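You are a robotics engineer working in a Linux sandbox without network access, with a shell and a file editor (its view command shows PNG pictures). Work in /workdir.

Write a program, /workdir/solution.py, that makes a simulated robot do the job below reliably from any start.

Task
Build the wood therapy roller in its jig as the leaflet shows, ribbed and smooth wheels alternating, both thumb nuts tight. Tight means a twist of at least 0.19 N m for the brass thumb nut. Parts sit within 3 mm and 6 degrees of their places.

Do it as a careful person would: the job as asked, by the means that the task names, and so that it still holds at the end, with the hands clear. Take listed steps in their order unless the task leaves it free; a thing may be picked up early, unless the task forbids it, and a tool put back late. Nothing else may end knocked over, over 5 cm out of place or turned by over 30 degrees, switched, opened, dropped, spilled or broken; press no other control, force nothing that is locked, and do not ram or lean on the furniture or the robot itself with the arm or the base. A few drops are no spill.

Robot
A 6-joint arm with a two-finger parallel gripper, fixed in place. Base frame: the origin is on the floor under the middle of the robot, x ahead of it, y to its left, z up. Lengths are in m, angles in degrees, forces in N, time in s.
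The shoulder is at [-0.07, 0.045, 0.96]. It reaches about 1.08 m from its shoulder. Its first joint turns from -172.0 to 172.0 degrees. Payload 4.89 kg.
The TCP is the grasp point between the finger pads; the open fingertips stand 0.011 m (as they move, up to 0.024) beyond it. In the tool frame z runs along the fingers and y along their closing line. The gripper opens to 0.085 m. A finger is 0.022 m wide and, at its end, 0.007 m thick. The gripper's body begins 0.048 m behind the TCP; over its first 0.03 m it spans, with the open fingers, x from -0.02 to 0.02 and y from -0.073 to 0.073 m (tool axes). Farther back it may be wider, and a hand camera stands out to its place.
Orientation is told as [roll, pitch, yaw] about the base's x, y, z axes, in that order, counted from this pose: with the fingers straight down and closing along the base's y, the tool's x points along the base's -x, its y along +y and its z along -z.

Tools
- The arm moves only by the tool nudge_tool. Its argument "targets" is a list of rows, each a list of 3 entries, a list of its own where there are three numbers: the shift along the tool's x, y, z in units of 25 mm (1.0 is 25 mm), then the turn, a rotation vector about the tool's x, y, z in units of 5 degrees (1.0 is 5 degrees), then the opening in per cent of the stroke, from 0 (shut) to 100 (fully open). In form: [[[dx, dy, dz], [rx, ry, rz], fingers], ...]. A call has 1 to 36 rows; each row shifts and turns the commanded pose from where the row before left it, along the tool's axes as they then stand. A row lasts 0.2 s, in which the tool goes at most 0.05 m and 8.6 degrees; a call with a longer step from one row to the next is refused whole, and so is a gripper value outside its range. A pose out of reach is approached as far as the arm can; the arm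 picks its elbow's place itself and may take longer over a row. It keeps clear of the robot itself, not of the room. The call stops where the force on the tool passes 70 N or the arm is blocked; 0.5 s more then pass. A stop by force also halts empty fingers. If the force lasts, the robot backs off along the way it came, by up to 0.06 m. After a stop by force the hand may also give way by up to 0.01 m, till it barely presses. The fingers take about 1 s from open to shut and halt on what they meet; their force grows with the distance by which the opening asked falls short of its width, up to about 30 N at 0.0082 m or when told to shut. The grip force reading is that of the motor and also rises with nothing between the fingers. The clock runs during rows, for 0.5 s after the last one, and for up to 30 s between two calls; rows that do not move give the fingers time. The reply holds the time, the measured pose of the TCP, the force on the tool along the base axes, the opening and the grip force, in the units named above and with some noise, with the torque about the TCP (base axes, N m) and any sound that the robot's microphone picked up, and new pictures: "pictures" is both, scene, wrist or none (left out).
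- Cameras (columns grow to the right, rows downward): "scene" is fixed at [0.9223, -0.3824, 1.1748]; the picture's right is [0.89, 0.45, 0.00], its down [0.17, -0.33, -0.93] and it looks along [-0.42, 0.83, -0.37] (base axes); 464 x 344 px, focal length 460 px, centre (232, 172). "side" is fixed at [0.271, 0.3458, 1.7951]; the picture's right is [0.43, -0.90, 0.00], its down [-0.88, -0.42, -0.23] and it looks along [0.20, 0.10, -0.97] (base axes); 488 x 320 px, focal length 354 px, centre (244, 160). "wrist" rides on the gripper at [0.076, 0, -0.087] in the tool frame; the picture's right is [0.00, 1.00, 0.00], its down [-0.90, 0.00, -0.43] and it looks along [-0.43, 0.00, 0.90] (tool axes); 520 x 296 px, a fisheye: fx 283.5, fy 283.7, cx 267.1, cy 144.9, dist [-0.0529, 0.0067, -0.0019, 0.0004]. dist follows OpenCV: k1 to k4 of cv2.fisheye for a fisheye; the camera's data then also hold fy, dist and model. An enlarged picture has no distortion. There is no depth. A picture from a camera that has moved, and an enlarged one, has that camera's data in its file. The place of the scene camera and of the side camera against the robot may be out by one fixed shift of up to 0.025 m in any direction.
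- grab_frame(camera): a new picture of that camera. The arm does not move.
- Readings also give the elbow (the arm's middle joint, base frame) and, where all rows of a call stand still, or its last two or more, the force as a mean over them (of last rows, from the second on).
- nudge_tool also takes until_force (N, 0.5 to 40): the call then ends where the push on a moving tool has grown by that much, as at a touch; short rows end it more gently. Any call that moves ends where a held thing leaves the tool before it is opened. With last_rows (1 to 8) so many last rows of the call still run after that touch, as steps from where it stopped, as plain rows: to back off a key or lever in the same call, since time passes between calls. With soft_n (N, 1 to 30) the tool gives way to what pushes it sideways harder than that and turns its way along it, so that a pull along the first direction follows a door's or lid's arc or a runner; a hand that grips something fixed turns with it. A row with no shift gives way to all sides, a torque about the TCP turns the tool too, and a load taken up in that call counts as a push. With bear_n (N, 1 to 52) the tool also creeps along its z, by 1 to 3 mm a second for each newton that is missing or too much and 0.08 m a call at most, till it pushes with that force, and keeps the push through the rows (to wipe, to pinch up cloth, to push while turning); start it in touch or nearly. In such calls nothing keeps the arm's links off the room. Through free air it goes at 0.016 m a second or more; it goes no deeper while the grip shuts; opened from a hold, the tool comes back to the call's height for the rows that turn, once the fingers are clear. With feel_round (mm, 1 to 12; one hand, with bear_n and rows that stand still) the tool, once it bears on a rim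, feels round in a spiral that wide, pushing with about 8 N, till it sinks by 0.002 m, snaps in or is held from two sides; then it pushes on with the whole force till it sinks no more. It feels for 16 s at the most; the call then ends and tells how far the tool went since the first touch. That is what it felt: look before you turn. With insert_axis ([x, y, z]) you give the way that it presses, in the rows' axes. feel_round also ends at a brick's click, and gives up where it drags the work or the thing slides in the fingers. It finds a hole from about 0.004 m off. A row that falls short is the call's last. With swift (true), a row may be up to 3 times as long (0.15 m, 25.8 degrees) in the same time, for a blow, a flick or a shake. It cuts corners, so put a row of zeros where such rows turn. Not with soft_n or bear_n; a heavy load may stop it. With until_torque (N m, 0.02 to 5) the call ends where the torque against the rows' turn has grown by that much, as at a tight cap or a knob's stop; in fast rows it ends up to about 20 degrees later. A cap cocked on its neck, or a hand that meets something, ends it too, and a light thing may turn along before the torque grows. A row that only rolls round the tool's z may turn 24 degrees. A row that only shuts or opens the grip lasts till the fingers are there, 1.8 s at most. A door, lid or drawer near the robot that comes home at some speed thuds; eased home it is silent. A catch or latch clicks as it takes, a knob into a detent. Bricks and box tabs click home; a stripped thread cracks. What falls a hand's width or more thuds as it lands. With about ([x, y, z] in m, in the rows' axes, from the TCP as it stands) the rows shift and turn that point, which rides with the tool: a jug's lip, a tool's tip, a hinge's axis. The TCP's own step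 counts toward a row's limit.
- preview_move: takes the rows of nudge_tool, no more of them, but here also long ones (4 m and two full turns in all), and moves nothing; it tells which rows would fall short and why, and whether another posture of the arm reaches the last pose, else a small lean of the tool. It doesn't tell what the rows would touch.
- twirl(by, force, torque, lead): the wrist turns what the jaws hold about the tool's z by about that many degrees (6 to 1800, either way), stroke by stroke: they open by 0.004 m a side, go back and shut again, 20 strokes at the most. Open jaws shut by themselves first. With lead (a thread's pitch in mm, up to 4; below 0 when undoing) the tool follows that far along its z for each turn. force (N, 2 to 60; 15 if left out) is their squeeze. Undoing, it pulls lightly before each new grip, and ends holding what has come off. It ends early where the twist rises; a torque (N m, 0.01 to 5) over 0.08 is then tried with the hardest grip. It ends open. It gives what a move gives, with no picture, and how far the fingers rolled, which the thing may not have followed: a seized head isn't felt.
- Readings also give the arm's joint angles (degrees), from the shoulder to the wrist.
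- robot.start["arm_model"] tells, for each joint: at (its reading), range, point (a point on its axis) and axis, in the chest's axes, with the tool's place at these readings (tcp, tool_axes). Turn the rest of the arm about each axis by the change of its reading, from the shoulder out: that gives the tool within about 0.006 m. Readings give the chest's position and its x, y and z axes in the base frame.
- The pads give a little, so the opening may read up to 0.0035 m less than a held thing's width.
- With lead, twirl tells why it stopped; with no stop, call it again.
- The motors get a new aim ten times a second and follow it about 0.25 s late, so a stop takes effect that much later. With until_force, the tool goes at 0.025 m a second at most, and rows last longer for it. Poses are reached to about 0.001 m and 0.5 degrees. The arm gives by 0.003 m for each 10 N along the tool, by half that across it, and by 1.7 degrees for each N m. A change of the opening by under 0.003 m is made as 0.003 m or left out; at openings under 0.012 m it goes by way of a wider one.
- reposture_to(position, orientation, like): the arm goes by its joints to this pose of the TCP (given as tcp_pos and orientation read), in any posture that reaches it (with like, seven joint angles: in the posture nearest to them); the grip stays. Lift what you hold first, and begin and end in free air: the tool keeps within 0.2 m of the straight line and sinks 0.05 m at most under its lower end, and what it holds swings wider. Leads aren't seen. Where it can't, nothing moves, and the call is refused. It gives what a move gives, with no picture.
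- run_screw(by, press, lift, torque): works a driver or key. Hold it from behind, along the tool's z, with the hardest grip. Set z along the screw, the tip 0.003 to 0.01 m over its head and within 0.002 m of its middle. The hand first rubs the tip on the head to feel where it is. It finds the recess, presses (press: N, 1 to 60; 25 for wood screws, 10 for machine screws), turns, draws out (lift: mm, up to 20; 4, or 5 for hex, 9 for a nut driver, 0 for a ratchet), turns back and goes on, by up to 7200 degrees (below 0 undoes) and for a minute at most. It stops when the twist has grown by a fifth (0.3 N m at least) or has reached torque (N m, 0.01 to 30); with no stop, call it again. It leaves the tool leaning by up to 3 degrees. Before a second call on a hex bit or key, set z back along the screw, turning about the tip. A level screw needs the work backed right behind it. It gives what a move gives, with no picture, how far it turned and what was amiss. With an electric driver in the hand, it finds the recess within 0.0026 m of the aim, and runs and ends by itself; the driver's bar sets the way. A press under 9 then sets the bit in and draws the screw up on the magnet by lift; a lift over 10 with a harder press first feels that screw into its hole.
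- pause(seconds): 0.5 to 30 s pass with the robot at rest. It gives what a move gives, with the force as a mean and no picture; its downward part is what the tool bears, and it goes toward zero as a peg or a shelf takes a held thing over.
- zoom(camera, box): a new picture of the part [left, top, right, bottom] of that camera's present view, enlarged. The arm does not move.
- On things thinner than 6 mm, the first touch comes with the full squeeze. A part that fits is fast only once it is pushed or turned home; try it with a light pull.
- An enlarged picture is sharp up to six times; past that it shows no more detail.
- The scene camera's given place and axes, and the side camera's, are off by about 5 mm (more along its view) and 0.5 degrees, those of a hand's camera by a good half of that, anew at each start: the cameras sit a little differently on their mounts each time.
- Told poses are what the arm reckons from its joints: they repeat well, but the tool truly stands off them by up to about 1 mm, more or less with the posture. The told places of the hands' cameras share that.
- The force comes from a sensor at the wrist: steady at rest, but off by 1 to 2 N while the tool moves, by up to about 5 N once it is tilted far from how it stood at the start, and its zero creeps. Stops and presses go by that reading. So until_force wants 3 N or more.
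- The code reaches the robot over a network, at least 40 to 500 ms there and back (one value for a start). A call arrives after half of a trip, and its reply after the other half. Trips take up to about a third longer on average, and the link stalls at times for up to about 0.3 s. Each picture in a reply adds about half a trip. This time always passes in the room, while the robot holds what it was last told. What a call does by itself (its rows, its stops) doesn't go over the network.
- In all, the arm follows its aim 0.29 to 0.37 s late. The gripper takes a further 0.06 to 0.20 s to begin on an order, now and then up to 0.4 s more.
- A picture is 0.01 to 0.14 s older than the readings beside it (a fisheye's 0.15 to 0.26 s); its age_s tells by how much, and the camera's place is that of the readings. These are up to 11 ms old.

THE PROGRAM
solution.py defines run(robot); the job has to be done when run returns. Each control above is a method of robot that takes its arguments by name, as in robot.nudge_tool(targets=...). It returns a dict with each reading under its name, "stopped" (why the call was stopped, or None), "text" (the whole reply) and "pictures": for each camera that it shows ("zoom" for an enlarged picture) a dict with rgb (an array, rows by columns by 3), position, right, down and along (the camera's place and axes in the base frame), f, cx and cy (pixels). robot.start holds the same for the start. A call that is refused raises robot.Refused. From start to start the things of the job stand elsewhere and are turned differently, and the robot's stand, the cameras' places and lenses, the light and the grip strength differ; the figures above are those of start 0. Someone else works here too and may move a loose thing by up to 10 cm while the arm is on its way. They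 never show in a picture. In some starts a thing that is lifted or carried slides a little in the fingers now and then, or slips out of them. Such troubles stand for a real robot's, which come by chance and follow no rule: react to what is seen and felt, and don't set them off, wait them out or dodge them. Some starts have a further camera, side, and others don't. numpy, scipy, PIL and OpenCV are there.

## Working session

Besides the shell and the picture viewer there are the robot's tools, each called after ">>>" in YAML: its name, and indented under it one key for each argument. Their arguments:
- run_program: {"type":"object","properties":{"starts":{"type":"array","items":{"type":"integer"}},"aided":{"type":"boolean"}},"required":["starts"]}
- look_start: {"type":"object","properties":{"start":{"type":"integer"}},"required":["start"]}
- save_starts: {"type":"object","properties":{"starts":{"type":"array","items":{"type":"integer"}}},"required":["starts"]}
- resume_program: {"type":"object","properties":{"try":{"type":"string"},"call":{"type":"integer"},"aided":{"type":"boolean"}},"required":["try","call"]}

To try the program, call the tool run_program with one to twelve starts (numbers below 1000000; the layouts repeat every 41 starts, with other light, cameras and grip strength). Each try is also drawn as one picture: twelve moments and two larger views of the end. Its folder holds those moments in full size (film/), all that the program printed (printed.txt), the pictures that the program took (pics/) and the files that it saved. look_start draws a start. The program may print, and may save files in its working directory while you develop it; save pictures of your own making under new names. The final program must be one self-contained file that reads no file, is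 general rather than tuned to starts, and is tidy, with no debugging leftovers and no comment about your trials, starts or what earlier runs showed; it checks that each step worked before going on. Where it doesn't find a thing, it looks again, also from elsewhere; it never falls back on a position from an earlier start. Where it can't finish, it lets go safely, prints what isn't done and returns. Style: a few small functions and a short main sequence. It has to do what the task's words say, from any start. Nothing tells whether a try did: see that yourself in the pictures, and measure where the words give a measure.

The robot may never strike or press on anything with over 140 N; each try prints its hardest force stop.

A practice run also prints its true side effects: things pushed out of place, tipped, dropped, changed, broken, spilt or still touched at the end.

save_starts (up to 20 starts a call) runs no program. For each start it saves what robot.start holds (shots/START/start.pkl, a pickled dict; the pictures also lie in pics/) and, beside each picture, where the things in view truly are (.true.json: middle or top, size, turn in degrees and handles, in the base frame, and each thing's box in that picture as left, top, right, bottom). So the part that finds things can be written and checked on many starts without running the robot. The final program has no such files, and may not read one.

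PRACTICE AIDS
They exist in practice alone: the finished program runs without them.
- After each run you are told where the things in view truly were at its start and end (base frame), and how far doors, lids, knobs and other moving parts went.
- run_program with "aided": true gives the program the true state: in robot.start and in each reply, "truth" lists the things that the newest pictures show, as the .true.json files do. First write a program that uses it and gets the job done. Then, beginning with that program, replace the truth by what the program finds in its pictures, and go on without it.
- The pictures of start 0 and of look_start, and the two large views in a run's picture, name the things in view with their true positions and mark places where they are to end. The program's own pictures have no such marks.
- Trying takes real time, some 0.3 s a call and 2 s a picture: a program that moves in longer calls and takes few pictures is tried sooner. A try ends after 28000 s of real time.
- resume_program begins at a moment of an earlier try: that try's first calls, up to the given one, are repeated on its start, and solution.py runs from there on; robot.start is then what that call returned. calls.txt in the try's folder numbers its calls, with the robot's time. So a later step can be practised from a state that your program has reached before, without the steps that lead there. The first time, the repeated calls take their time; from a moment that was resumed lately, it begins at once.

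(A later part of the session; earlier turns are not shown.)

>>> run_program:
  starts: [2010,2011,2012,2013,2014,2015,2016,2017,2018,2019,2020,2021]

```text
start 2010: the program ran to its end; ended at 1181 s after 491 calls; force stops 0; side effects: none; picture: runs/038_start2010/film.png
truly, at the start (base frame, m): roller jig middle [0.709, 0.357, 0.751], turned -48.0 degrees; roller frame middle [0.885, 0.199, 0.805], turned 37.0 degrees; side bar middle [0.924, 0.147, 0.751], turned 37.0 degrees; ribbed pale wheel middle [0.511, 0.554, 0.754], turned -45.0 degrees; smooth dark wheel middle [0.407, 0.554, 0.754], turned -45.0 degrees; ribbed pale wheel middle [0.564, 0.711, 0.754], turned -45.0 degrees; smooth dark wheel middle [0.658, 0.607, 0.754], turned 149.0 degrees; ribbed pale wheel middle [0.511, 0.449, 0.754], turned -45.0 degrees; smooth dark wheel middle [0.687, 0.726, 0.75], turned 102.0 degrees; ribbed pale wheel middle [0.459, 0.501, 0.754], turned -45.0 degrees; smooth dark wheel middle [0.533, 0.625, 0.754], turned 53.0 degrees; ribbed pale wheel middle [0.616, 0.554, 0.754], turned -45.0 degrees; smooth dark wheel middle [0.448, 0.605, 0.754], turned -157.0 degrees; ribbed pale wheel middle [0.616, 0.658, 0.754], turned -45.0 degrees; smooth dark wheel middle [0.575, 0.496, 0.754], turned 93.0 degrees; brass thumb nut middle [0.926, 0.079, 0.751], turned -53.0 degrees
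truly, at the end (base frame, m): roller jig middle [0.709, 0.357, 0.751], turned -48.0 degrees; roller frame middle [0.709, 0.358, 0.816], turned 131.0 degrees; side bar middle [0.708, 0.358, 0.857], turned -49.0 degrees; ribbed pale wheel middle [0.692, 0.377, 0.799], turned -156.0 degrees; smooth dark wheel middle [0.692, 0.377, 0.779], turned 172.0 degrees; ribbed pale wheel middle [0.692, 0.377, 0.839], turned -99.0 degrees; smooth dark wheel middle [0.726, 0.338, 0.839], turned 60.0 degrees; ribbed pale wheel middle [0.726, 0.338, 0.779], turned -99.0 degrees; smooth dark wheel middle [0.658, 0.416, 0.839], turned -75.0 degrees; ribbed pale wheel middle [0.658, 0.417, 0.779], turned -151.0 degrees; smooth dark wheel middle [0.691, 0.377, 0.819], turned -49.0 degrees; ribbed pale wheel middle [0.726, 0.338, 0.819], turned -58.0 degrees; smooth dark wheel middle [0.658, 0.417, 0.799], turned 29.0 degrees; ribbed pale wheel middle [0.658, 0.416, 0.819], turned -159.0 degrees; smooth dark wheel middle [0.726, 0.338, 0.799], turned 87.0 degrees; brass thumb nut middle [0.76, 0.299, 0.872], turned -132.0 degrees
Trouble with wheel 4 on rod 3: it slipped out of the fingers.

start 2011: the program ran to its end; ended at 1204 s after 418 calls; force stops 0; side effects: none; picture: runs/038_start2011/film.png
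truly, at the start (base frame, m): roller jig middle [0.636, 0.417, 0.751], turned -53.0 degrees; roller frame middle [0.803, 0.233, 0.805], turned 43.0 degrees; side bar middle [0.847, 0.186, 0.751], turned 43.0 degrees; ribbed pale wheel middle [0.395, 0.584, 0.754], turned -43.0 degrees; smooth dark wheel middle [0.279, 0.584, 0.754], turned 166.0 degrees; ribbed pale wheel middle [0.442, 0.742, 0.754], turned -43.0 degrees; smooth dark wheel middle [0.525, 0.609, 0.754], turned 36.0 degrees; ribbed pale wheel middle [0.398, 0.479, 0.754], turned -43.0 degrees; smooth dark wheel middle [0.502, 0.701, 0.754], turned -99.0 degrees; ribbed pale wheel middle [0.34, 0.513, 0.754], turned 136.0 degrees; smooth dark wheel middle [0.391, 0.688, 0.754], turned -43.0 degrees; ribbed pale wheel middle [0.573, 0.764, 0.75], turned -29.0 degrees; smooth dark wheel middle [0.341, 0.634, 0.754], turned -43.0 degrees; ribbed pale wheel middle [0.634, 0.615, 0.75], turned -147.0 degrees; smooth dark wheel middle [0.449, 0.533, 0.754], turned -43.0 degrees; brass thumb nut middle [0.856, 0.117, 0.751], turned -47.0 degrees
truly, at the end (base frame, m): roller jig middle [0.636, 0.417, 0.751], turned -53.0 degrees; roller frame middle [0.636, 0.417, 0.816], turned 127.0 degrees; side bar middle [0.637, 0.417, 0.857], turned -53.0 degrees; ribbed pale wheel middle [0.621, 0.438, 0.799], turned 19.0 degrees; smooth dark wheel middle [0.621, 0.437, 0.779], turned -81.0 degrees; ribbed pale wheel middle [0.652, 0.396, 0.819], turned -98.0 degrees; smooth dark wheel middle [0.652, 0.397, 0.839], turned -8.0 degrees; ribbed pale wheel middle [0.589, 0.48, 0.779], turned -2.0 degrees; smooth dark wheel middle [0.59, 0.48, 0.839], turned -18.0 degrees; ribbed pale wheel middle [0.652, 0.397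, 0.779], turned 29.0 degrees; smooth dark wheel middle [0.621, 0.438, 0.819], turned 92.0 degrees; ribbed pale wheel middle [0.621, 0.438, 0.839], turned 41.0 degrees; smooth dark wheel middle [0.59, 0.479, 0.799], turned 91.0 degrees; ribbed pale wheel middle [0.59, 0.48, 0.819], turned -26.0 degrees; smooth dark wheel middle [0.652, 0.397, 0.799], turned -70.0 degrees; brass thumb nut middle [0.683, 0.355, 0.872], turned -135.0 degrees
Trouble with the second thumb nut: the thumb nut has slid in the fingers.

start 2012: the program ran to its end; ended at 1152 s after 553 calls; force stops 0; side effects: none; picture: runs/038_start2012/film.png
truly, at the start (base frame, m): roller jig middle [0.685, 0.466, 0.751], turned 70.0 degrees; roller frame middle [0.878, 0.279, 0.805], turned 53.0 degrees; side bar middle [0.929, 0.24, 0.751], turned 53.0 degrees; ribbed pale wheel middle [0.543, 0.662, 0.754], turned -9.0 degrees; smooth dark wheel middle [0.407, 0.624, 0.754], turned -45.0 degrees; ribbed pale wheel middle [0.57, 0.767, 0.754], turned -51.0 degrees; smooth dark wheel middle [0.7, 0.779, 0.75], turned -112.0 degrees; ribbed pale wheel middle [0.511, 0.52, 0.754], turned -45.0 degrees; smooth dark wheel middle [0.668, 0.677, 0.754], turned -45.0 degrees; ribbed pale wheel middle [0.459, 0.572, 0.754], turned -45.0 degrees; smooth dark wheel middle [0.511, 0.729, 0.754], turned -45.0 degrees; ribbed pale wheel middle [0.616, 0.624, 0.754], turned -45.0 degrees; smooth dark wheel middle [0.459, 0.677, 0.754], turned -45.0 degrees; ribbed pale wheel middle [0.616, 0.729, 0.754], turned -45.0 degrees; smooth dark wheel middle [0.564, 0.572, 0.754], turned -45.0 degrees; brass thumb nut middle [0.949, 0.174, 0.751], turned -37.0 degrees
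truly, at the end (base frame, m): roller jig middle [0.685, 0.466, 0.751], turned 70.0 degrees; roller frame middle [0.685, 0.465, 0.816], turned 70.0 degrees; side bar middle [0.685, 0.465, 0.857], turned 70.0 degrees; ribbed pale wheel middle [0.693, 0.489, 0.799], turned 1.0 degrees; smooth dark wheel middle [0.694, 0.489, 0.779], turned 30.0 degrees; ribbed pale wheel middle [0.694, 0.49, 0.839], turned -38.0 degrees; smooth dark wheel middle [0.712, 0.538, 0.839], turned 7.0 degrees; ribbed pale wheel middle [0.712, 0.538, 0.779], turned -24.0 degrees; smooth dark wheel middle [0.676, 0.441, 0.839], turned 4.0 degrees; ribbed pale wheel middle [0.675, 0.441, 0.779], turned 22.0 degrees; smooth dark wheel middle [0.694, 0.49, 0.819], turned 33.0 degrees; ribbed pale wheel middle [0.676, 0.441, 0.819], turned 33.0 degrees; smooth dark wheel middle [0.712, 0.538, 0.799], turned 31.0 degrees; ribbed pale wheel middle [0.712, 0.539, 0.819], turned 25.0 degrees; smooth dark wheel middle [0.676, 0.441, 0.799], turned 42.0 degrees; brass thumb nut middle [0.712, 0.538, 0.871], turned -58.0 degrees
Trouble with wheel 1 on rod 1: the ribbed wheel has been moved.

start 2013: the program ran to its end; ended at 1100 s after 369 calls; force stops 0; side effects: none; picture: runs/038_start2013/film.png
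truly, at the start (base frame, m): roller jig middle [0.59, 0.382, 0.751], turned 22.0 degrees; roller frame middle [0.782, 0.225, 0.805], turned 38.0 degrees; side bar middle [0.822, 0.174, 0.751], turned 38.0 degrees; ribbed pale wheel middle [0.37, 0.554, 0.754], turned -45.0 degrees; smooth dark wheel middle [0.265, 0.554, 0.754], turned -45.0 degrees; ribbed pale wheel middle [0.422, 0.711, 0.754], turned -45.0 degrees; smooth dark wheel middle [0.422, 0.606, 0.754], turned -45.0 degrees; ribbed pale wheel middle [0.37, 0.449, 0.754], turned -45.0 degrees; smooth dark wheel middle [0.473, 0.644, 0.754], turned -96.0 degrees; ribbed pale wheel middle [0.317, 0.501, 0.754], turned -45.0 degrees; smooth dark wheel middle [0.37, 0.658, 0.754], turned -45.0 degrees; ribbed pale wheel middle [0.474, 0.554, 0.754], turned -45.0 degrees; smooth dark wheel middle [0.327, 0.598, 0.754], turned 143.0 degrees; ribbed pale wheel middle [0.55, 0.724, 0.75], turned 144.0 degrees; smooth dark wheel middle [0.422, 0.501, 0.754], turned -45.0 degrees; brass thumb nut middle [0.825, 0.105, 0.751], turned -52.0 degrees
truly, at the end (base frame, m): roller jig middle [0.59, 0.382, 0.751], turned 22.0 degrees; roller frame middle [0.591, 0.382, 0.816], turned -159.0 degrees; side bar middle [0.591, 0.382, 0.857], turned 22.0 degrees; ribbed pale wheel middle [0.567, 0.372, 0.799], turned -15.0 degrees; smooth dark wheel middle [0.566, 0.372, 0.779], turned -17.0 degrees; ribbed pale wheel middle [0.518, 0.353, 0.819], turned -25.0 degrees; smooth dark wheel middle [0.566, 0.372, 0.819], turned -85.0 degrees; ribbed pale wheel middle [0.615, 0.392, 0.779], turned -27.0 degrees; smooth dark wheel middle [0.518, 0.353, 0.839], turned -132.0 degrees; ribbed pale wheel middle [0.518, 0.354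, 0.779], turned -86.0 degrees; smooth dark wheel middle [0.614, 0.392, 0.839], turned -159.0 degrees; ribbed pale wheel middle [0.615, 0.391, 0.819], turned -6.0 degrees; smooth dark wheel middle [0.518, 0.353, 0.799], turned 91.0 degrees; ribbed pale wheel middle [0.567, 0.372, 0.839], turned 111.0 degrees; smooth dark wheel middle [0.615, 0.392, 0.799], turned 2.0 degrees; brass thumb nut middle [0.663, 0.41, 0.872], turned -57.0 degrees

start 2014: the program ran to its end; ended at 1121 s after 389 calls; force stops 0; side effects: none; picture: runs/038_start2014/film.png
truly, at the start (base frame, m): roller jig middle [0.603, 0.465, 0.751], turned -170.0 degrees; roller frame middle [0.809, 0.327, 0.805], turned 44.0 degrees; side bar middle [0.854, 0.28, 0.751], turned 44.0 degrees; ribbed pale wheel middle [0.405, 0.66, 0.754], turned -45.0 degrees; smooth dark wheel middle [0.3, 0.66, 0.754], turned -45.0 degrees; ribbed pale wheel middle [0.457, 0.817, 0.754], turned -45.0 degrees; smooth dark wheel middle [0.457, 0.712, 0.754], turned -45.0 degrees; ribbed pale wheel middle [0.386, 0.552, 0.754], turned -117.0 degrees; smooth dark wheel middle [0.572, 0.722, 0.754], turned -105.0 degrees; ribbed pale wheel middle [0.353, 0.608, 0.754], turned -45.0 degrees; smooth dark wheel middle [0.405, 0.765, 0.754], turned -45.0 degrees; ribbed pale wheel middle [0.51, 0.66, 0.754], turned -45.0 degrees; smooth dark wheel middle [0.353, 0.712, 0.754], turned -45.0 degrees; ribbed pale wheel middle [0.51, 0.765, 0.754], turned -45.0 degrees; smooth dark wheel middle [0.457, 0.608, 0.754], turned -45.0 degrees; brass thumb nut middle [0.864, 0.212, 0.751], turned -46.0 degrees
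truly, at the end (base frame, m): roller jig middle [0.603, 0.465, 0.751], turned -170.0 degrees; roller frame middle [0.602, 0.465, 0.816], turned -170.0 degrees; side bar middle [0.603, 0.464, 0.857], turned 10.0 degrees; ribbed pale wheel middle [0.576, 0.461, 0.799], turned -99.0 degrees; smooth dark wheel middle [0.576, 0.46, 0.779], turned -53.0 degrees; ribbed pale wheel middle [0.576, 0.461, 0.839], turned -119.0 degrees; smooth dark wheel middle [0.576, 0.46, 0.819], turned -98.0 degrees; ribbed pale wheel middle [0.627, 0.469, 0.779], turned -172.0 degrees; smooth dark wheel middle [0.525, 0.452, 0.839], turned -133.0 degrees; ribbed pale wheel middle [0.525, 0.452, 0.779], turned -89.0 degrees; smooth dark wheel middle [0.628, 0.469, 0.839], turned -170.0 degrees; ribbed pale wheel middle [0.628, 0.469, 0.819], turned -24.0 degrees; smooth dark wheel middle [0.525, 0.452, 0.799], turned -28.0 degrees; ribbed pale wheel middle [0.525, 0.452, 0.819], turned -99.0 degrees; smooth dark wheel middle [0.627, 0.469, 0.799], turned 4.0 degrees; brass thumb nut middle [0.525, 0.452, 0.871], turned -118.0 degrees

start 2015: the program ran to its end; ended at 1126 s after 397 calls; force stops 0; side effects: none; picture: runs/038_start2015/film.png
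truly, at the start (base frame, m): roller jig middle [0.552, 0.489, 0.751], turned -43.0 degrees; roller frame middle [0.741, 0.316, 0.805], turned 30.0 degrees; side bar middle [0.774, 0.26, 0.751], turned 30.0 degrees; ribbed pale wheel middle [0.344, 0.649, 0.754], turned 86.0 degrees; smooth dark wheel middle [0.233, 0.651, 0.754], turned -43.0 degrees; ribbed pale wheel middle [0.385, 0.812, 0.754], turned -43.0 degrees; smooth dark wheel middle [0.416, 0.729, 0.754], turned 136.0 degrees; ribbed pale wheel middle [0.349, 0.538, 0.754], turned 36.0 degrees; smooth dark wheel middle [0.493, 0.711, 0.754], turned -43.0 degrees; ribbed pale wheel middle [0.287, 0.6, 0.754], turned -43.0 degrees; smooth dark wheel middle [0.33, 0.782, 0.754], turned -24.0 degrees; ribbed pale wheel middle [0.442, 0.657, 0.754], turned -43.0 degrees; smooth dark wheel middle [0.283, 0.705, 0.754], turned -43.0 degrees; ribbed pale wheel middle [0.519, 0.81, 0.75], turned -54.0 degrees; smooth dark wheel middle [0.391, 0.603, 0.754], turned -43.0 degrees; brass thumb nut middle [0.767, 0.191, 0.751], turned -60.0 degrees
truly, at the end (base frame, m): roller jig middle [0.552, 0.489, 0.751], turned -43.0 degrees; roller frame middle [0.551, 0.489, 0.816], turned 136.0 degrees; side bar middle [0.552, 0.489, 0.857], turned -44.0 degrees; ribbed pale wheel middle [0.532, 0.508, 0.799], turned -11.0 degrees; smooth dark wheel middle [0.533, 0.508, 0.779], turned -85.0 degrees; ribbed pale wheel middle [0.495, 0.544, 0.819], turned 84.0 degrees; smooth dark wheel middle [0.533, 0.508, 0.819], turned 28.0 degrees; ribbed pale wheel middle [0.57, 0.472, 0.779], turned -8.0 degrees; smooth dark wheel middle [0.494, 0.544, 0.839], turned 85.0 degrees; ribbed pale wheel middle [0.495, 0.543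, 0.779], turned 19.0 degrees; smooth dark wheel middle [0.57, 0.472, 0.839], turned 151.0 degrees; ribbed pale wheel middle [0.571, 0.472, 0.819], turned -80.0 degrees; smooth dark wheel middle [0.494, 0.543, 0.799], turned -38.0 degrees; ribbed pale wheel middle [0.533, 0.508, 0.839], turned 151.0 degrees; smooth dark wheel middle [0.57, 0.472, 0.799], turned -70.0 degrees; brass thumb nut middle [0.608, 0.436, 0.872], turned -124.0 degrees

start 2016: the program ran to its end; ended at 1227 s after 408 calls; force stops 0; side effects: none; picture: runs/038_start2016/film.png
truly, at the start (base frame, m): roller jig middle [0.703, 0.354, 0.751], turned -124.0 degrees; roller frame middle [0.851, 0.216, 0.805], turned 50.0 degrees; side bar middle [0.901, 0.174, 0.751], turned 50.0 degrees; ribbed pale wheel middle [0.454, 0.561, 0.754], turned 134.0 degrees; smooth dark wheel middle [0.336, 0.554, 0.754], turned -45.0 degrees; ribbed pale wheel middle [0.493, 0.711, 0.754], turned -45.0 degrees; smooth dark wheel middle [0.543, 0.656, 0.754], turned 87.0 degrees; ribbed pale wheel middle [0.441, 0.449, 0.754], turned -45.0 degrees; smooth dark wheel middle [0.665, 0.574, 0.75], turned 21.0 degrees; ribbed pale wheel middle [0.388, 0.501, 0.754], turned -45.0 degrees; smooth dark wheel middle [0.441, 0.658, 0.754], turned -45.0 degrees; ribbed pale wheel middle [0.568, 0.582, 0.754], turned -54.0 degrees; smooth dark wheel middle [0.388, 0.606, 0.754], turned -45.0 degrees; ribbed pale wheel middle [0.594, 0.715, 0.75], turned -66.0 degrees; smooth dark wheel middle [0.493, 0.501, 0.754], turned -45.0 degrees; brass thumb nut middle [0.918, 0.108, 0.751], turned -40.0 degrees
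truly, at the end (base frame, m): roller jig middle [0.703, 0.354, 0.751], turned -124.0 degrees; roller frame middle [0.703, 0.353, 0.816], turned 55.0 degrees; side bar middle [0.703, 0.354, 0.857], turned 56.0 degrees; ribbed pale wheel middle [0.717, 0.375, 0.799], turned 131.0 degrees; smooth dark wheel middle [0.717, 0.375, 0.779], turned 10.0 degrees; ribbed pale wheel middle [0.747, 0.418, 0.819], turned 14.0 degrees; smooth dark wheel middle [0.688, 0.332, 0.839], turned 90.0 degrees; ribbed pale wheel middle [0.688, 0.332, 0.779], turned -69.0 degrees; smooth dark wheel middle [0.747, 0.418, 0.839], turned -53.0 degrees; ribbed pale wheel middle [0.747, 0.417, 0.779], turned -55.0 degrees; smooth dark wheel middle [0.718, 0.374, 0.819], turned 25.0 degrees; ribbed pale wheel middle [0.688, 0.332, 0.819], turned 13.0 degrees; smooth dark wheel middle [0.747, 0.418, 0.799], turned 25.0 degrees; ribbed pale wheel middle [0.718, 0.375, 0.839], turned -63.0 degrees; smooth dark wheel middle [0.688, 0.332, 0.799], turned 49.0 degrees; brass thumb nut middle [0.658, 0.289, 0.872], turned -16.0 degrees

start 2017: the program ran to its end; ended at 1149 s after 407 calls; force stops 0; side effects: none; picture: runs/038_start2017/film.png
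truly, at the start (base frame, m): roller jig middle [0.535, 0.451, 0.751], turned -140.0 degrees; roller frame middle [0.772, 0.294, 0.805], turned 25.0 degrees; side bar middle [0.8, 0.235, 0.751], turned 25.0 degrees; ribbed pale wheel middle [0.37, 0.624, 0.754], turned -45.0 degrees; smooth dark wheel middle [0.255, 0.629, 0.754], turned 39.0 degrees; ribbed pale wheel middle [0.422, 0.781, 0.754], turned -45.0 degrees; smooth dark wheel middle [0.46, 0.716, 0.754], turned 162.0 degrees; ribbed pale wheel middle [0.37, 0.52, 0.754], turned -45.0 degrees; smooth dark wheel middle [0.527, 0.677, 0.754], turned -45.0 degrees; ribbed pale wheel middle [0.317, 0.572, 0.754], turned -45.0 degrees; smooth dark wheel middle [0.37, 0.729, 0.754], turned -45.0 degrees; ribbed pale wheel middle [0.551, 0.603, 0.75], turned 135.0 degrees; smooth dark wheel middle [0.317, 0.677, 0.754], turned -45.0 degrees; ribbed pale wheel middle [0.543, 0.791, 0.75], turned -140.0 degrees; smooth dark wheel middle [0.422, 0.572, 0.754], turned -45.0 degrees; brass thumb nut middle [0.787, 0.167, 0.751], turned -65.0 degrees
truly, at the end (base frame, m): roller jig middle [0.535, 0.451, 0.751], turned -140.0 degrees; roller frame middle [0.534, 0.451, 0.816], turned -141.0 degrees; side bar middle [0.533, 0.45, 0.857], turned 39.0 degrees; ribbed pale wheel middle [0.514, 0.434, 0.799], turned -67.0 degrees; smooth dark wheel middle [0.513, 0.435, 0.779], turned 75.0 degrees; ribbed pale wheel middle [0.473, 0.401, 0.819], turned -9.0 degrees; smooth dark wheel middle [0.554, 0.467, 0.839], turned 141.0 degrees; ribbed pale wheel middle [0.554, 0.467, 0.779], turned -84.0 degrees; smooth dark wheel middle [0.473, 0.402, 0.839], turned -11.0 degrees; ribbed pale wheel middle [0.474, 0.402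, 0.779], turned -68.0 degrees; smooth dark wheel middle [0.513, 0.434, 0.819], turned -123.0 degrees; ribbed pale wheel middle [0.554, 0.467, 0.819], turned -138.0 degrees; smooth dark wheel middle [0.473, 0.402, 0.799], turned -113.0 degrees; ribbed pale wheel middle [0.513, 0.434, 0.839], turned 149.0 degrees; smooth dark wheel middle [0.554, 0.467, 0.799], turned 15.0 degrees; brass thumb nut middle [0.594, 0.5, 0.872], turned -35.0 degrees

start 2018: the program ran to its end; ended at 1047 s after 379 calls; force stops 0; side effects: none; picture: runs/038_start2018/film.png
truly, at the start (base frame, m): roller jig middle [0.609, 0.507, 0.751], turned 14.0 degrees; roller frame middle [0.746, 0.307, 0.805], turned 44.0 degrees; side bar middle [0.792, 0.261, 0.751], turned 44.0 degrees; ribbed pale wheel middle [0.405, 0.66, 0.754], turned -45.0 degrees; smooth dark wheel middle [0.3, 0.66, 0.754], turned -45.0 degrees; ribbed pale wheel middle [0.457, 0.817, 0.754], turned -45.0 degrees; smooth dark wheel middle [0.457, 0.712, 0.754], turned -45.0 degrees; ribbed pale wheel middle [0.405, 0.555, 0.754], turned -45.0 degrees; smooth dark wheel middle [0.562, 0.712, 0.754], turned -45.0 degrees; ribbed pale wheel middle [0.353, 0.608, 0.754], turned -45.0 degrees; smooth dark wheel middle [0.405, 0.765, 0.754], turned -45.0 degrees; ribbed pale wheel middle [0.51, 0.66, 0.754], turned -45.0 degrees; smooth dark wheel middle [0.353, 0.712, 0.754], turned -45.0 degrees; ribbed pale wheel middle [0.51, 0.765, 0.754], turned -45.0 degrees; smooth dark wheel middle [0.457, 0.608, 0.754], turned -45.0 degrees; brass thumb nut middle [0.802, 0.193, 0.751], turned -46.0 degrees
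truly, at the end (base frame, m): roller jig middle [0.609, 0.507, 0.751], turned 14.0 degrees; roller frame middle [0.609, 0.506, 0.816], turned -167.0 degrees; side bar middle [0.61, 0.506, 0.857], turned 14.0 degrees; ribbed pale wheel middle [0.583, 0.5, 0.799], turned -94.0 degrees; smooth dark wheel middle [0.583, 0.5, 0.779], turned -42.0 degrees; ribbed pale wheel middle [0.584, 0.5, 0.839], turned -115.0 degrees; smooth dark wheel middle [0.584, 0.5, 0.819], turned -94.0 degrees; ribbed pale wheel middle [0.634, 0.513, 0.779], turned -109.0 degrees; smooth dark wheel middle [0.534, 0.488, 0.839], turned -37.0 degrees; ribbed pale wheel middle [0.533, 0.488, 0.779], turned -92.0 degrees; smooth dark wheel middle [0.635, 0.513, 0.839], turned -167.0 degrees; ribbed pale wheel middle [0.635, 0.513, 0.819], turned -24.0 degrees; smooth dark wheel middle [0.533, 0.488, 0.799], turned -20.0 degrees; ribbed pale wheel middle [0.533, 0.488, 0.819], turned -97.0 degrees; smooth dark wheel middle [0.634, 0.513, 0.799], turned -12.0 degrees; brass thumb nut middle [0.533, 0.488, 0.871], turned -72.0 degrees

start 2019: the program ran to its end; ended at 1198 s after 552 calls; force stops 0; side effects: none; picture: runs/038_start2019/film.png
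truly, at the start (base frame, m): roller jig middle [0.737, 0.468, 0.751], turned -124.0 degrees; roller frame middle [0.894, 0.317, 0.805], turned 15.0 degrees; side bar middle [0.911, 0.254, 0.751], turned 15.0 degrees; ribbed pale wheel middle [0.511, 0.626, 0.754], turned -46.0 degrees; smooth dark wheel middle [0.385, 0.634, 0.754], turned 43.0 degrees; ribbed pale wheel middle [0.564, 0.783, 0.754], turned -46.0 degrees; smooth dark wheel middle [0.564, 0.678, 0.754], turned -46.0 degrees; ribbed pale wheel middle [0.51, 0.521, 0.754], turned -46.0 degrees; smooth dark wheel middle [0.668, 0.77, 0.75], turned 126.0 degrees; ribbed pale wheel middle [0.458, 0.574, 0.754], turned -46.0 degrees; smooth dark wheel middle [0.512, 0.731, 0.754], turned -46.0 degrees; ribbed pale wheel middle [0.634, 0.619, 0.754], turned 22.0 degrees; smooth dark wheel middle [0.469, 0.68, 0.754], turned -31.0 degrees; ribbed pale wheel middle [0.616, 0.73, 0.754], turned -46.0 degrees; smooth dark wheel middle [0.563, 0.573, 0.754], turned -46.0 degrees; brass thumb nut middle [0.888, 0.19, 0.751], turned -75.0 degrees
truly, at the end (base frame, m): roller jig middle [0.737, 0.468, 0.751], turned -125.0 degrees; roller frame middle [0.737, 0.468, 0.816], turned -125.0 degrees; side bar middle [0.737, 0.467, 0.857], turned 55.0 degrees; ribbed pale wheel middle [0.722, 0.446, 0.799], turned -49.0 degrees; smooth dark wheel middle [0.722, 0.446, 0.779], turned 9.0 degrees; ribbed pale wheel middle [0.722, 0.446, 0.839], turned -68.0 degrees; smooth dark wheel middle [0.722, 0.446, 0.819], turned -45.0 degrees; ribbed pale wheel middle [0.752, 0.489, 0.779], turned -69.0 degrees; smooth dark wheel middle [0.692, 0.404, 0.839], turned 149.0 degrees; ribbed pale wheel middle [0.691, 0.404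, 0.779], turned -57.0 degrees; smooth dark wheel middle [0.752, 0.489, 0.839], turned 31.0 degrees; ribbed pale wheel middle [0.752, 0.489, 0.819], turned 121.0 degrees; smooth dark wheel middle [0.691, 0.404, 0.799], turned 17.0 degrees; ribbed pale wheel middle [0.692, 0.404, 0.819], turned -47.0 degrees; smooth dark wheel middle [0.751, 0.489, 0.799], turned 28.0 degrees; brass thumb nut middle [0.692, 0.404, 0.871], turned -42.0 degrees
Trouble with wheel 2 on rod 2: the ribbed wheel has been moved.

start 2020: the program ran to its end; ended at 1084 s after 397 calls; force stops 0; side effects: none; picture: runs/038_start2020/film.png
truly, at the start (base frame, m): roller jig middle [0.616, 0.469, 0.751], turned -132.0 degrees; roller frame middle [0.745, 0.315, 0.805], turned 51.0 degrees; side bar middle [0.796, 0.274, 0.751], turned 51.0 degrees; ribbed pale wheel middle [0.418, 0.673, 0.754], turned -152.0 degrees; smooth dark wheel middle [0.304, 0.663, 0.754], turned -45.0 degrees; ribbed pale wheel middle [0.461, 0.82, 0.754], turned -45.0 degrees; smooth dark wheel middle [0.479, 0.717, 0.754], turned -139.0 degrees; ribbed pale wheel middle [0.409, 0.558, 0.754], turned -45.0 degrees; smooth dark wheel middle [0.566, 0.715, 0.754], turned -45.0 degrees; ribbed pale wheel middle [0.346, 0.598, 0.754], turned 137.0 degrees; smooth dark wheel middle [0.409, 0.768, 0.754], turned -45.0 degrees; ribbed pale wheel middle [0.514, 0.663, 0.754], turned -45.0 degrees; smooth dark wheel middle [0.357, 0.715, 0.754], turned -45.0 degrees; ribbed pale wheel middle [0.514, 0.768, 0.754], turned -45.0 degrees; smooth dark wheel middle [0.461, 0.611, 0.754], turned -45.0 degrees; brass thumb nut middle [0.814, 0.208, 0.751], turned -39.0 degrees
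truly, at the end (base frame, m): roller jig middle [0.616, 0.469, 0.751], turned -132.0 degrees; roller frame middle [0.616, 0.469, 0.816], turned 48.0 degrees; side bar middle [0.616, 0.469, 0.857], turned 48.0 degrees; ribbed pale wheel middle [0.634, 0.489, 0.799], turned -171.0 degrees; smooth dark wheel middle [0.634, 0.488, 0.779], turned -7.0 degrees; ribbed pale wheel middle [0.633, 0.489, 0.839], turned -81.0 degrees; smooth dark wheel middle [0.634, 0.489, 0.819], turned -151.0 degrees; ribbed pale wheel middle [0.598, 0.449, 0.779], turned -72.0 degrees; smooth dark wheel middle [0.668, 0.527, 0.839], turned -1.0 degrees; ribbed pale wheel middle [0.669, 0.527, 0.779], turned 143.0 degrees; smooth dark wheel middle [0.598, 0.45, 0.839], turned -132.0 degrees; ribbed pale wheel middle [0.598, 0.45, 0.819], turned 11.0 degrees; smooth dark wheel middle [0.669, 0.527, 0.799], turned -130.0 degrees; ribbed pale wheel middle [0.669, 0.527, 0.819], turned -59.0 degrees; smooth dark wheel middle [0.599, 0.45, 0.799], turned 16.0 degrees; brass thumb nut middle [0.668, 0.527, 0.871], turned -83.0 degrees

start 2021: the program ran to its end; ended at 1168 s after 467 calls; force stops 0; side effects: none; picture: runs/038_start2021/film.png
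truly, at the start (base frame, m): roller jig middle [0.711, 0.413, 0.751], turned 40.0 degrees; roller frame middle [0.878, 0.219, 0.805], turned 31.0 degrees; side bar middle [0.911, 0.163, 0.751], turned 31.0 degrees; ribbed pale wheel middle [0.516, 0.565, 0.754], turned -46.0 degrees; smooth dark wheel middle [0.397, 0.565, 0.754], turned -139.0 degrees; ribbed pale wheel middle [0.57, 0.721, 0.754], turned -46.0 degrees; smooth dark wheel middle [0.613, 0.662, 0.754], turned 96.0 degrees; ribbed pale wheel middle [0.515, 0.46, 0.754], turned -46.0 degrees; smooth dark wheel middle [0.659, 0.611, 0.754], turned 155.0 degrees; ribbed pale wheel middle [0.463, 0.513, 0.754], turned -46.0 degrees; smooth dark wheel middle [0.508, 0.672, 0.754], turned 151.0 degrees; ribbed pale wheel middle [0.621, 0.564, 0.754], turned -46.0 degrees; smooth dark wheel middle [0.464, 0.618, 0.754], turned -46.0 degrees; ribbed pale wheel middle [0.705, 0.714, 0.75], turned -64.0 degrees; smooth dark wheel middle [0.568, 0.512, 0.754], turned -46.0 degrees; brass thumb nut middle [0.906, 0.094, 0.751], turned -59.0 degrees
truly, at the end (base frame, m): roller jig middle [0.711, 0.413, 0.751], turned 40.0 degrees; roller frame middle [0.711, 0.413, 0.816], turned 39.0 degrees; side bar middle [0.711, 0.414, 0.857], turned 39.0 degrees; ribbed pale wheel middle [0.731, 0.429, 0.799], turned -60.0 degrees; smooth dark wheel middle [0.731, 0.43, 0.779], turned -133.0 degrees; ribbed pale wheel middle [0.772, 0.463, 0.819], turned -11.0 degrees; smooth dark wheel middle [0.771, 0.462, 0.839], turned 85.0 degrees; ribbed pale wheel middle [0.691, 0.397, 0.779], turned -79.0 degrees; smooth dark wheel middle [0.691, 0.396, 0.839], turned 159.0 degrees; ribbed pale wheel middle [0.771, 0.463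, 0.779], turned -63.0 degrees; smooth dark wheel middle [0.731, 0.43, 0.819], turned 53.0 degrees; ribbed pale wheel middle [0.691, 0.396, 0.819], turned -103.0 degrees; smooth dark wheel middle [0.772, 0.462, 0.799], turned -150.0 degrees; ribbed pale wheel middle [0.731, 0.43, 0.839], turned -12.0 degrees; smooth dark wheel middle [0.69, 0.396, 0.799], turned 17.0 degrees; brass thumb nut middle [0.651, 0.363, 0.872], turned -36.0 degrees
```

```bash
cd /workdir && ls runs/038_start2010/film | tail -4 && python - <<'E'
import cv2,glob,numpy as np
ims=[]
for d in sorted(glob.glob('runs/038*')):
    im=cv2.imread(d+'/film.png')[615:985,640:1280]; im=cv2.resize(im,(512,296),interpolation=cv2.INTER_AREA)
    cv2.putText(im,d[-4:],(5,288),0,0.7,(255,255,255),2); ims.append(im)
cv2.imwrite('tmp/end038.png',np.vstack([np.hstack(ims[i:i+3]) for i in range(0,12,3)]))
E
for d in runs/038*; do echo -n "$(grep -c twirl $d/calls.txt) "; done
```

```text
08_602s.png
09_827s.png
10_1027s.png
11_1181s.png
6 6 6 7 6 6 6 6 7 6 7 7 
```

View /workdir/tmp/end038.png

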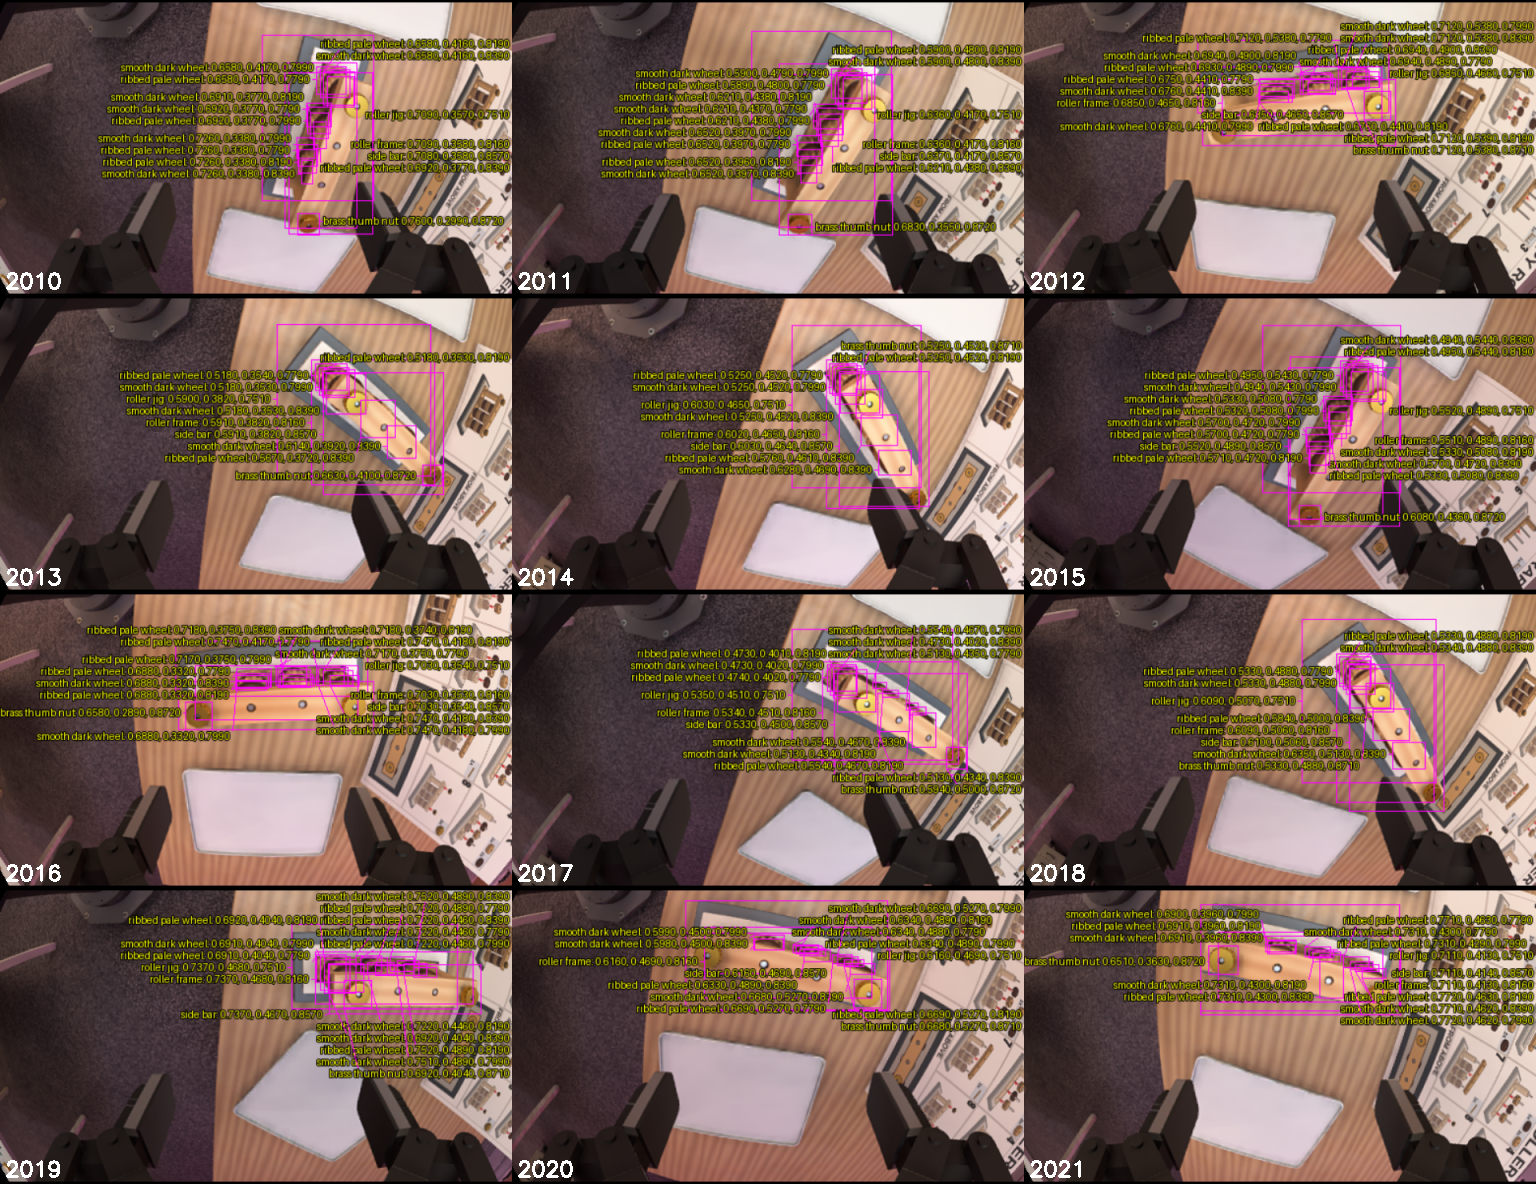

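```bash
cd /workdir && python - <<'E'
import cv2,glob,numpy as np
ims=[]
for d in sorted(glob.glob('runs/038*')):
    im=cv2.resize(cv2.imread(sorted(glob.glob(d+'/pics/*.png'))[-1]),(170,170),interpolation=cv2.INTER_AREA)
    cv2.putText(im,d[-4:],(3,165),0,0.5,(255,255,255),1); ims.append(im)
cv2.imwrite('tmp/nuts038.png',np.vstack([np.hstack(ims[i:i+6]) for i in range(0,12,6)]))
E
md5sum solution.py
```

```text
72494cc88a18b5c14a5c5981f2cc76e2  solution.py
```

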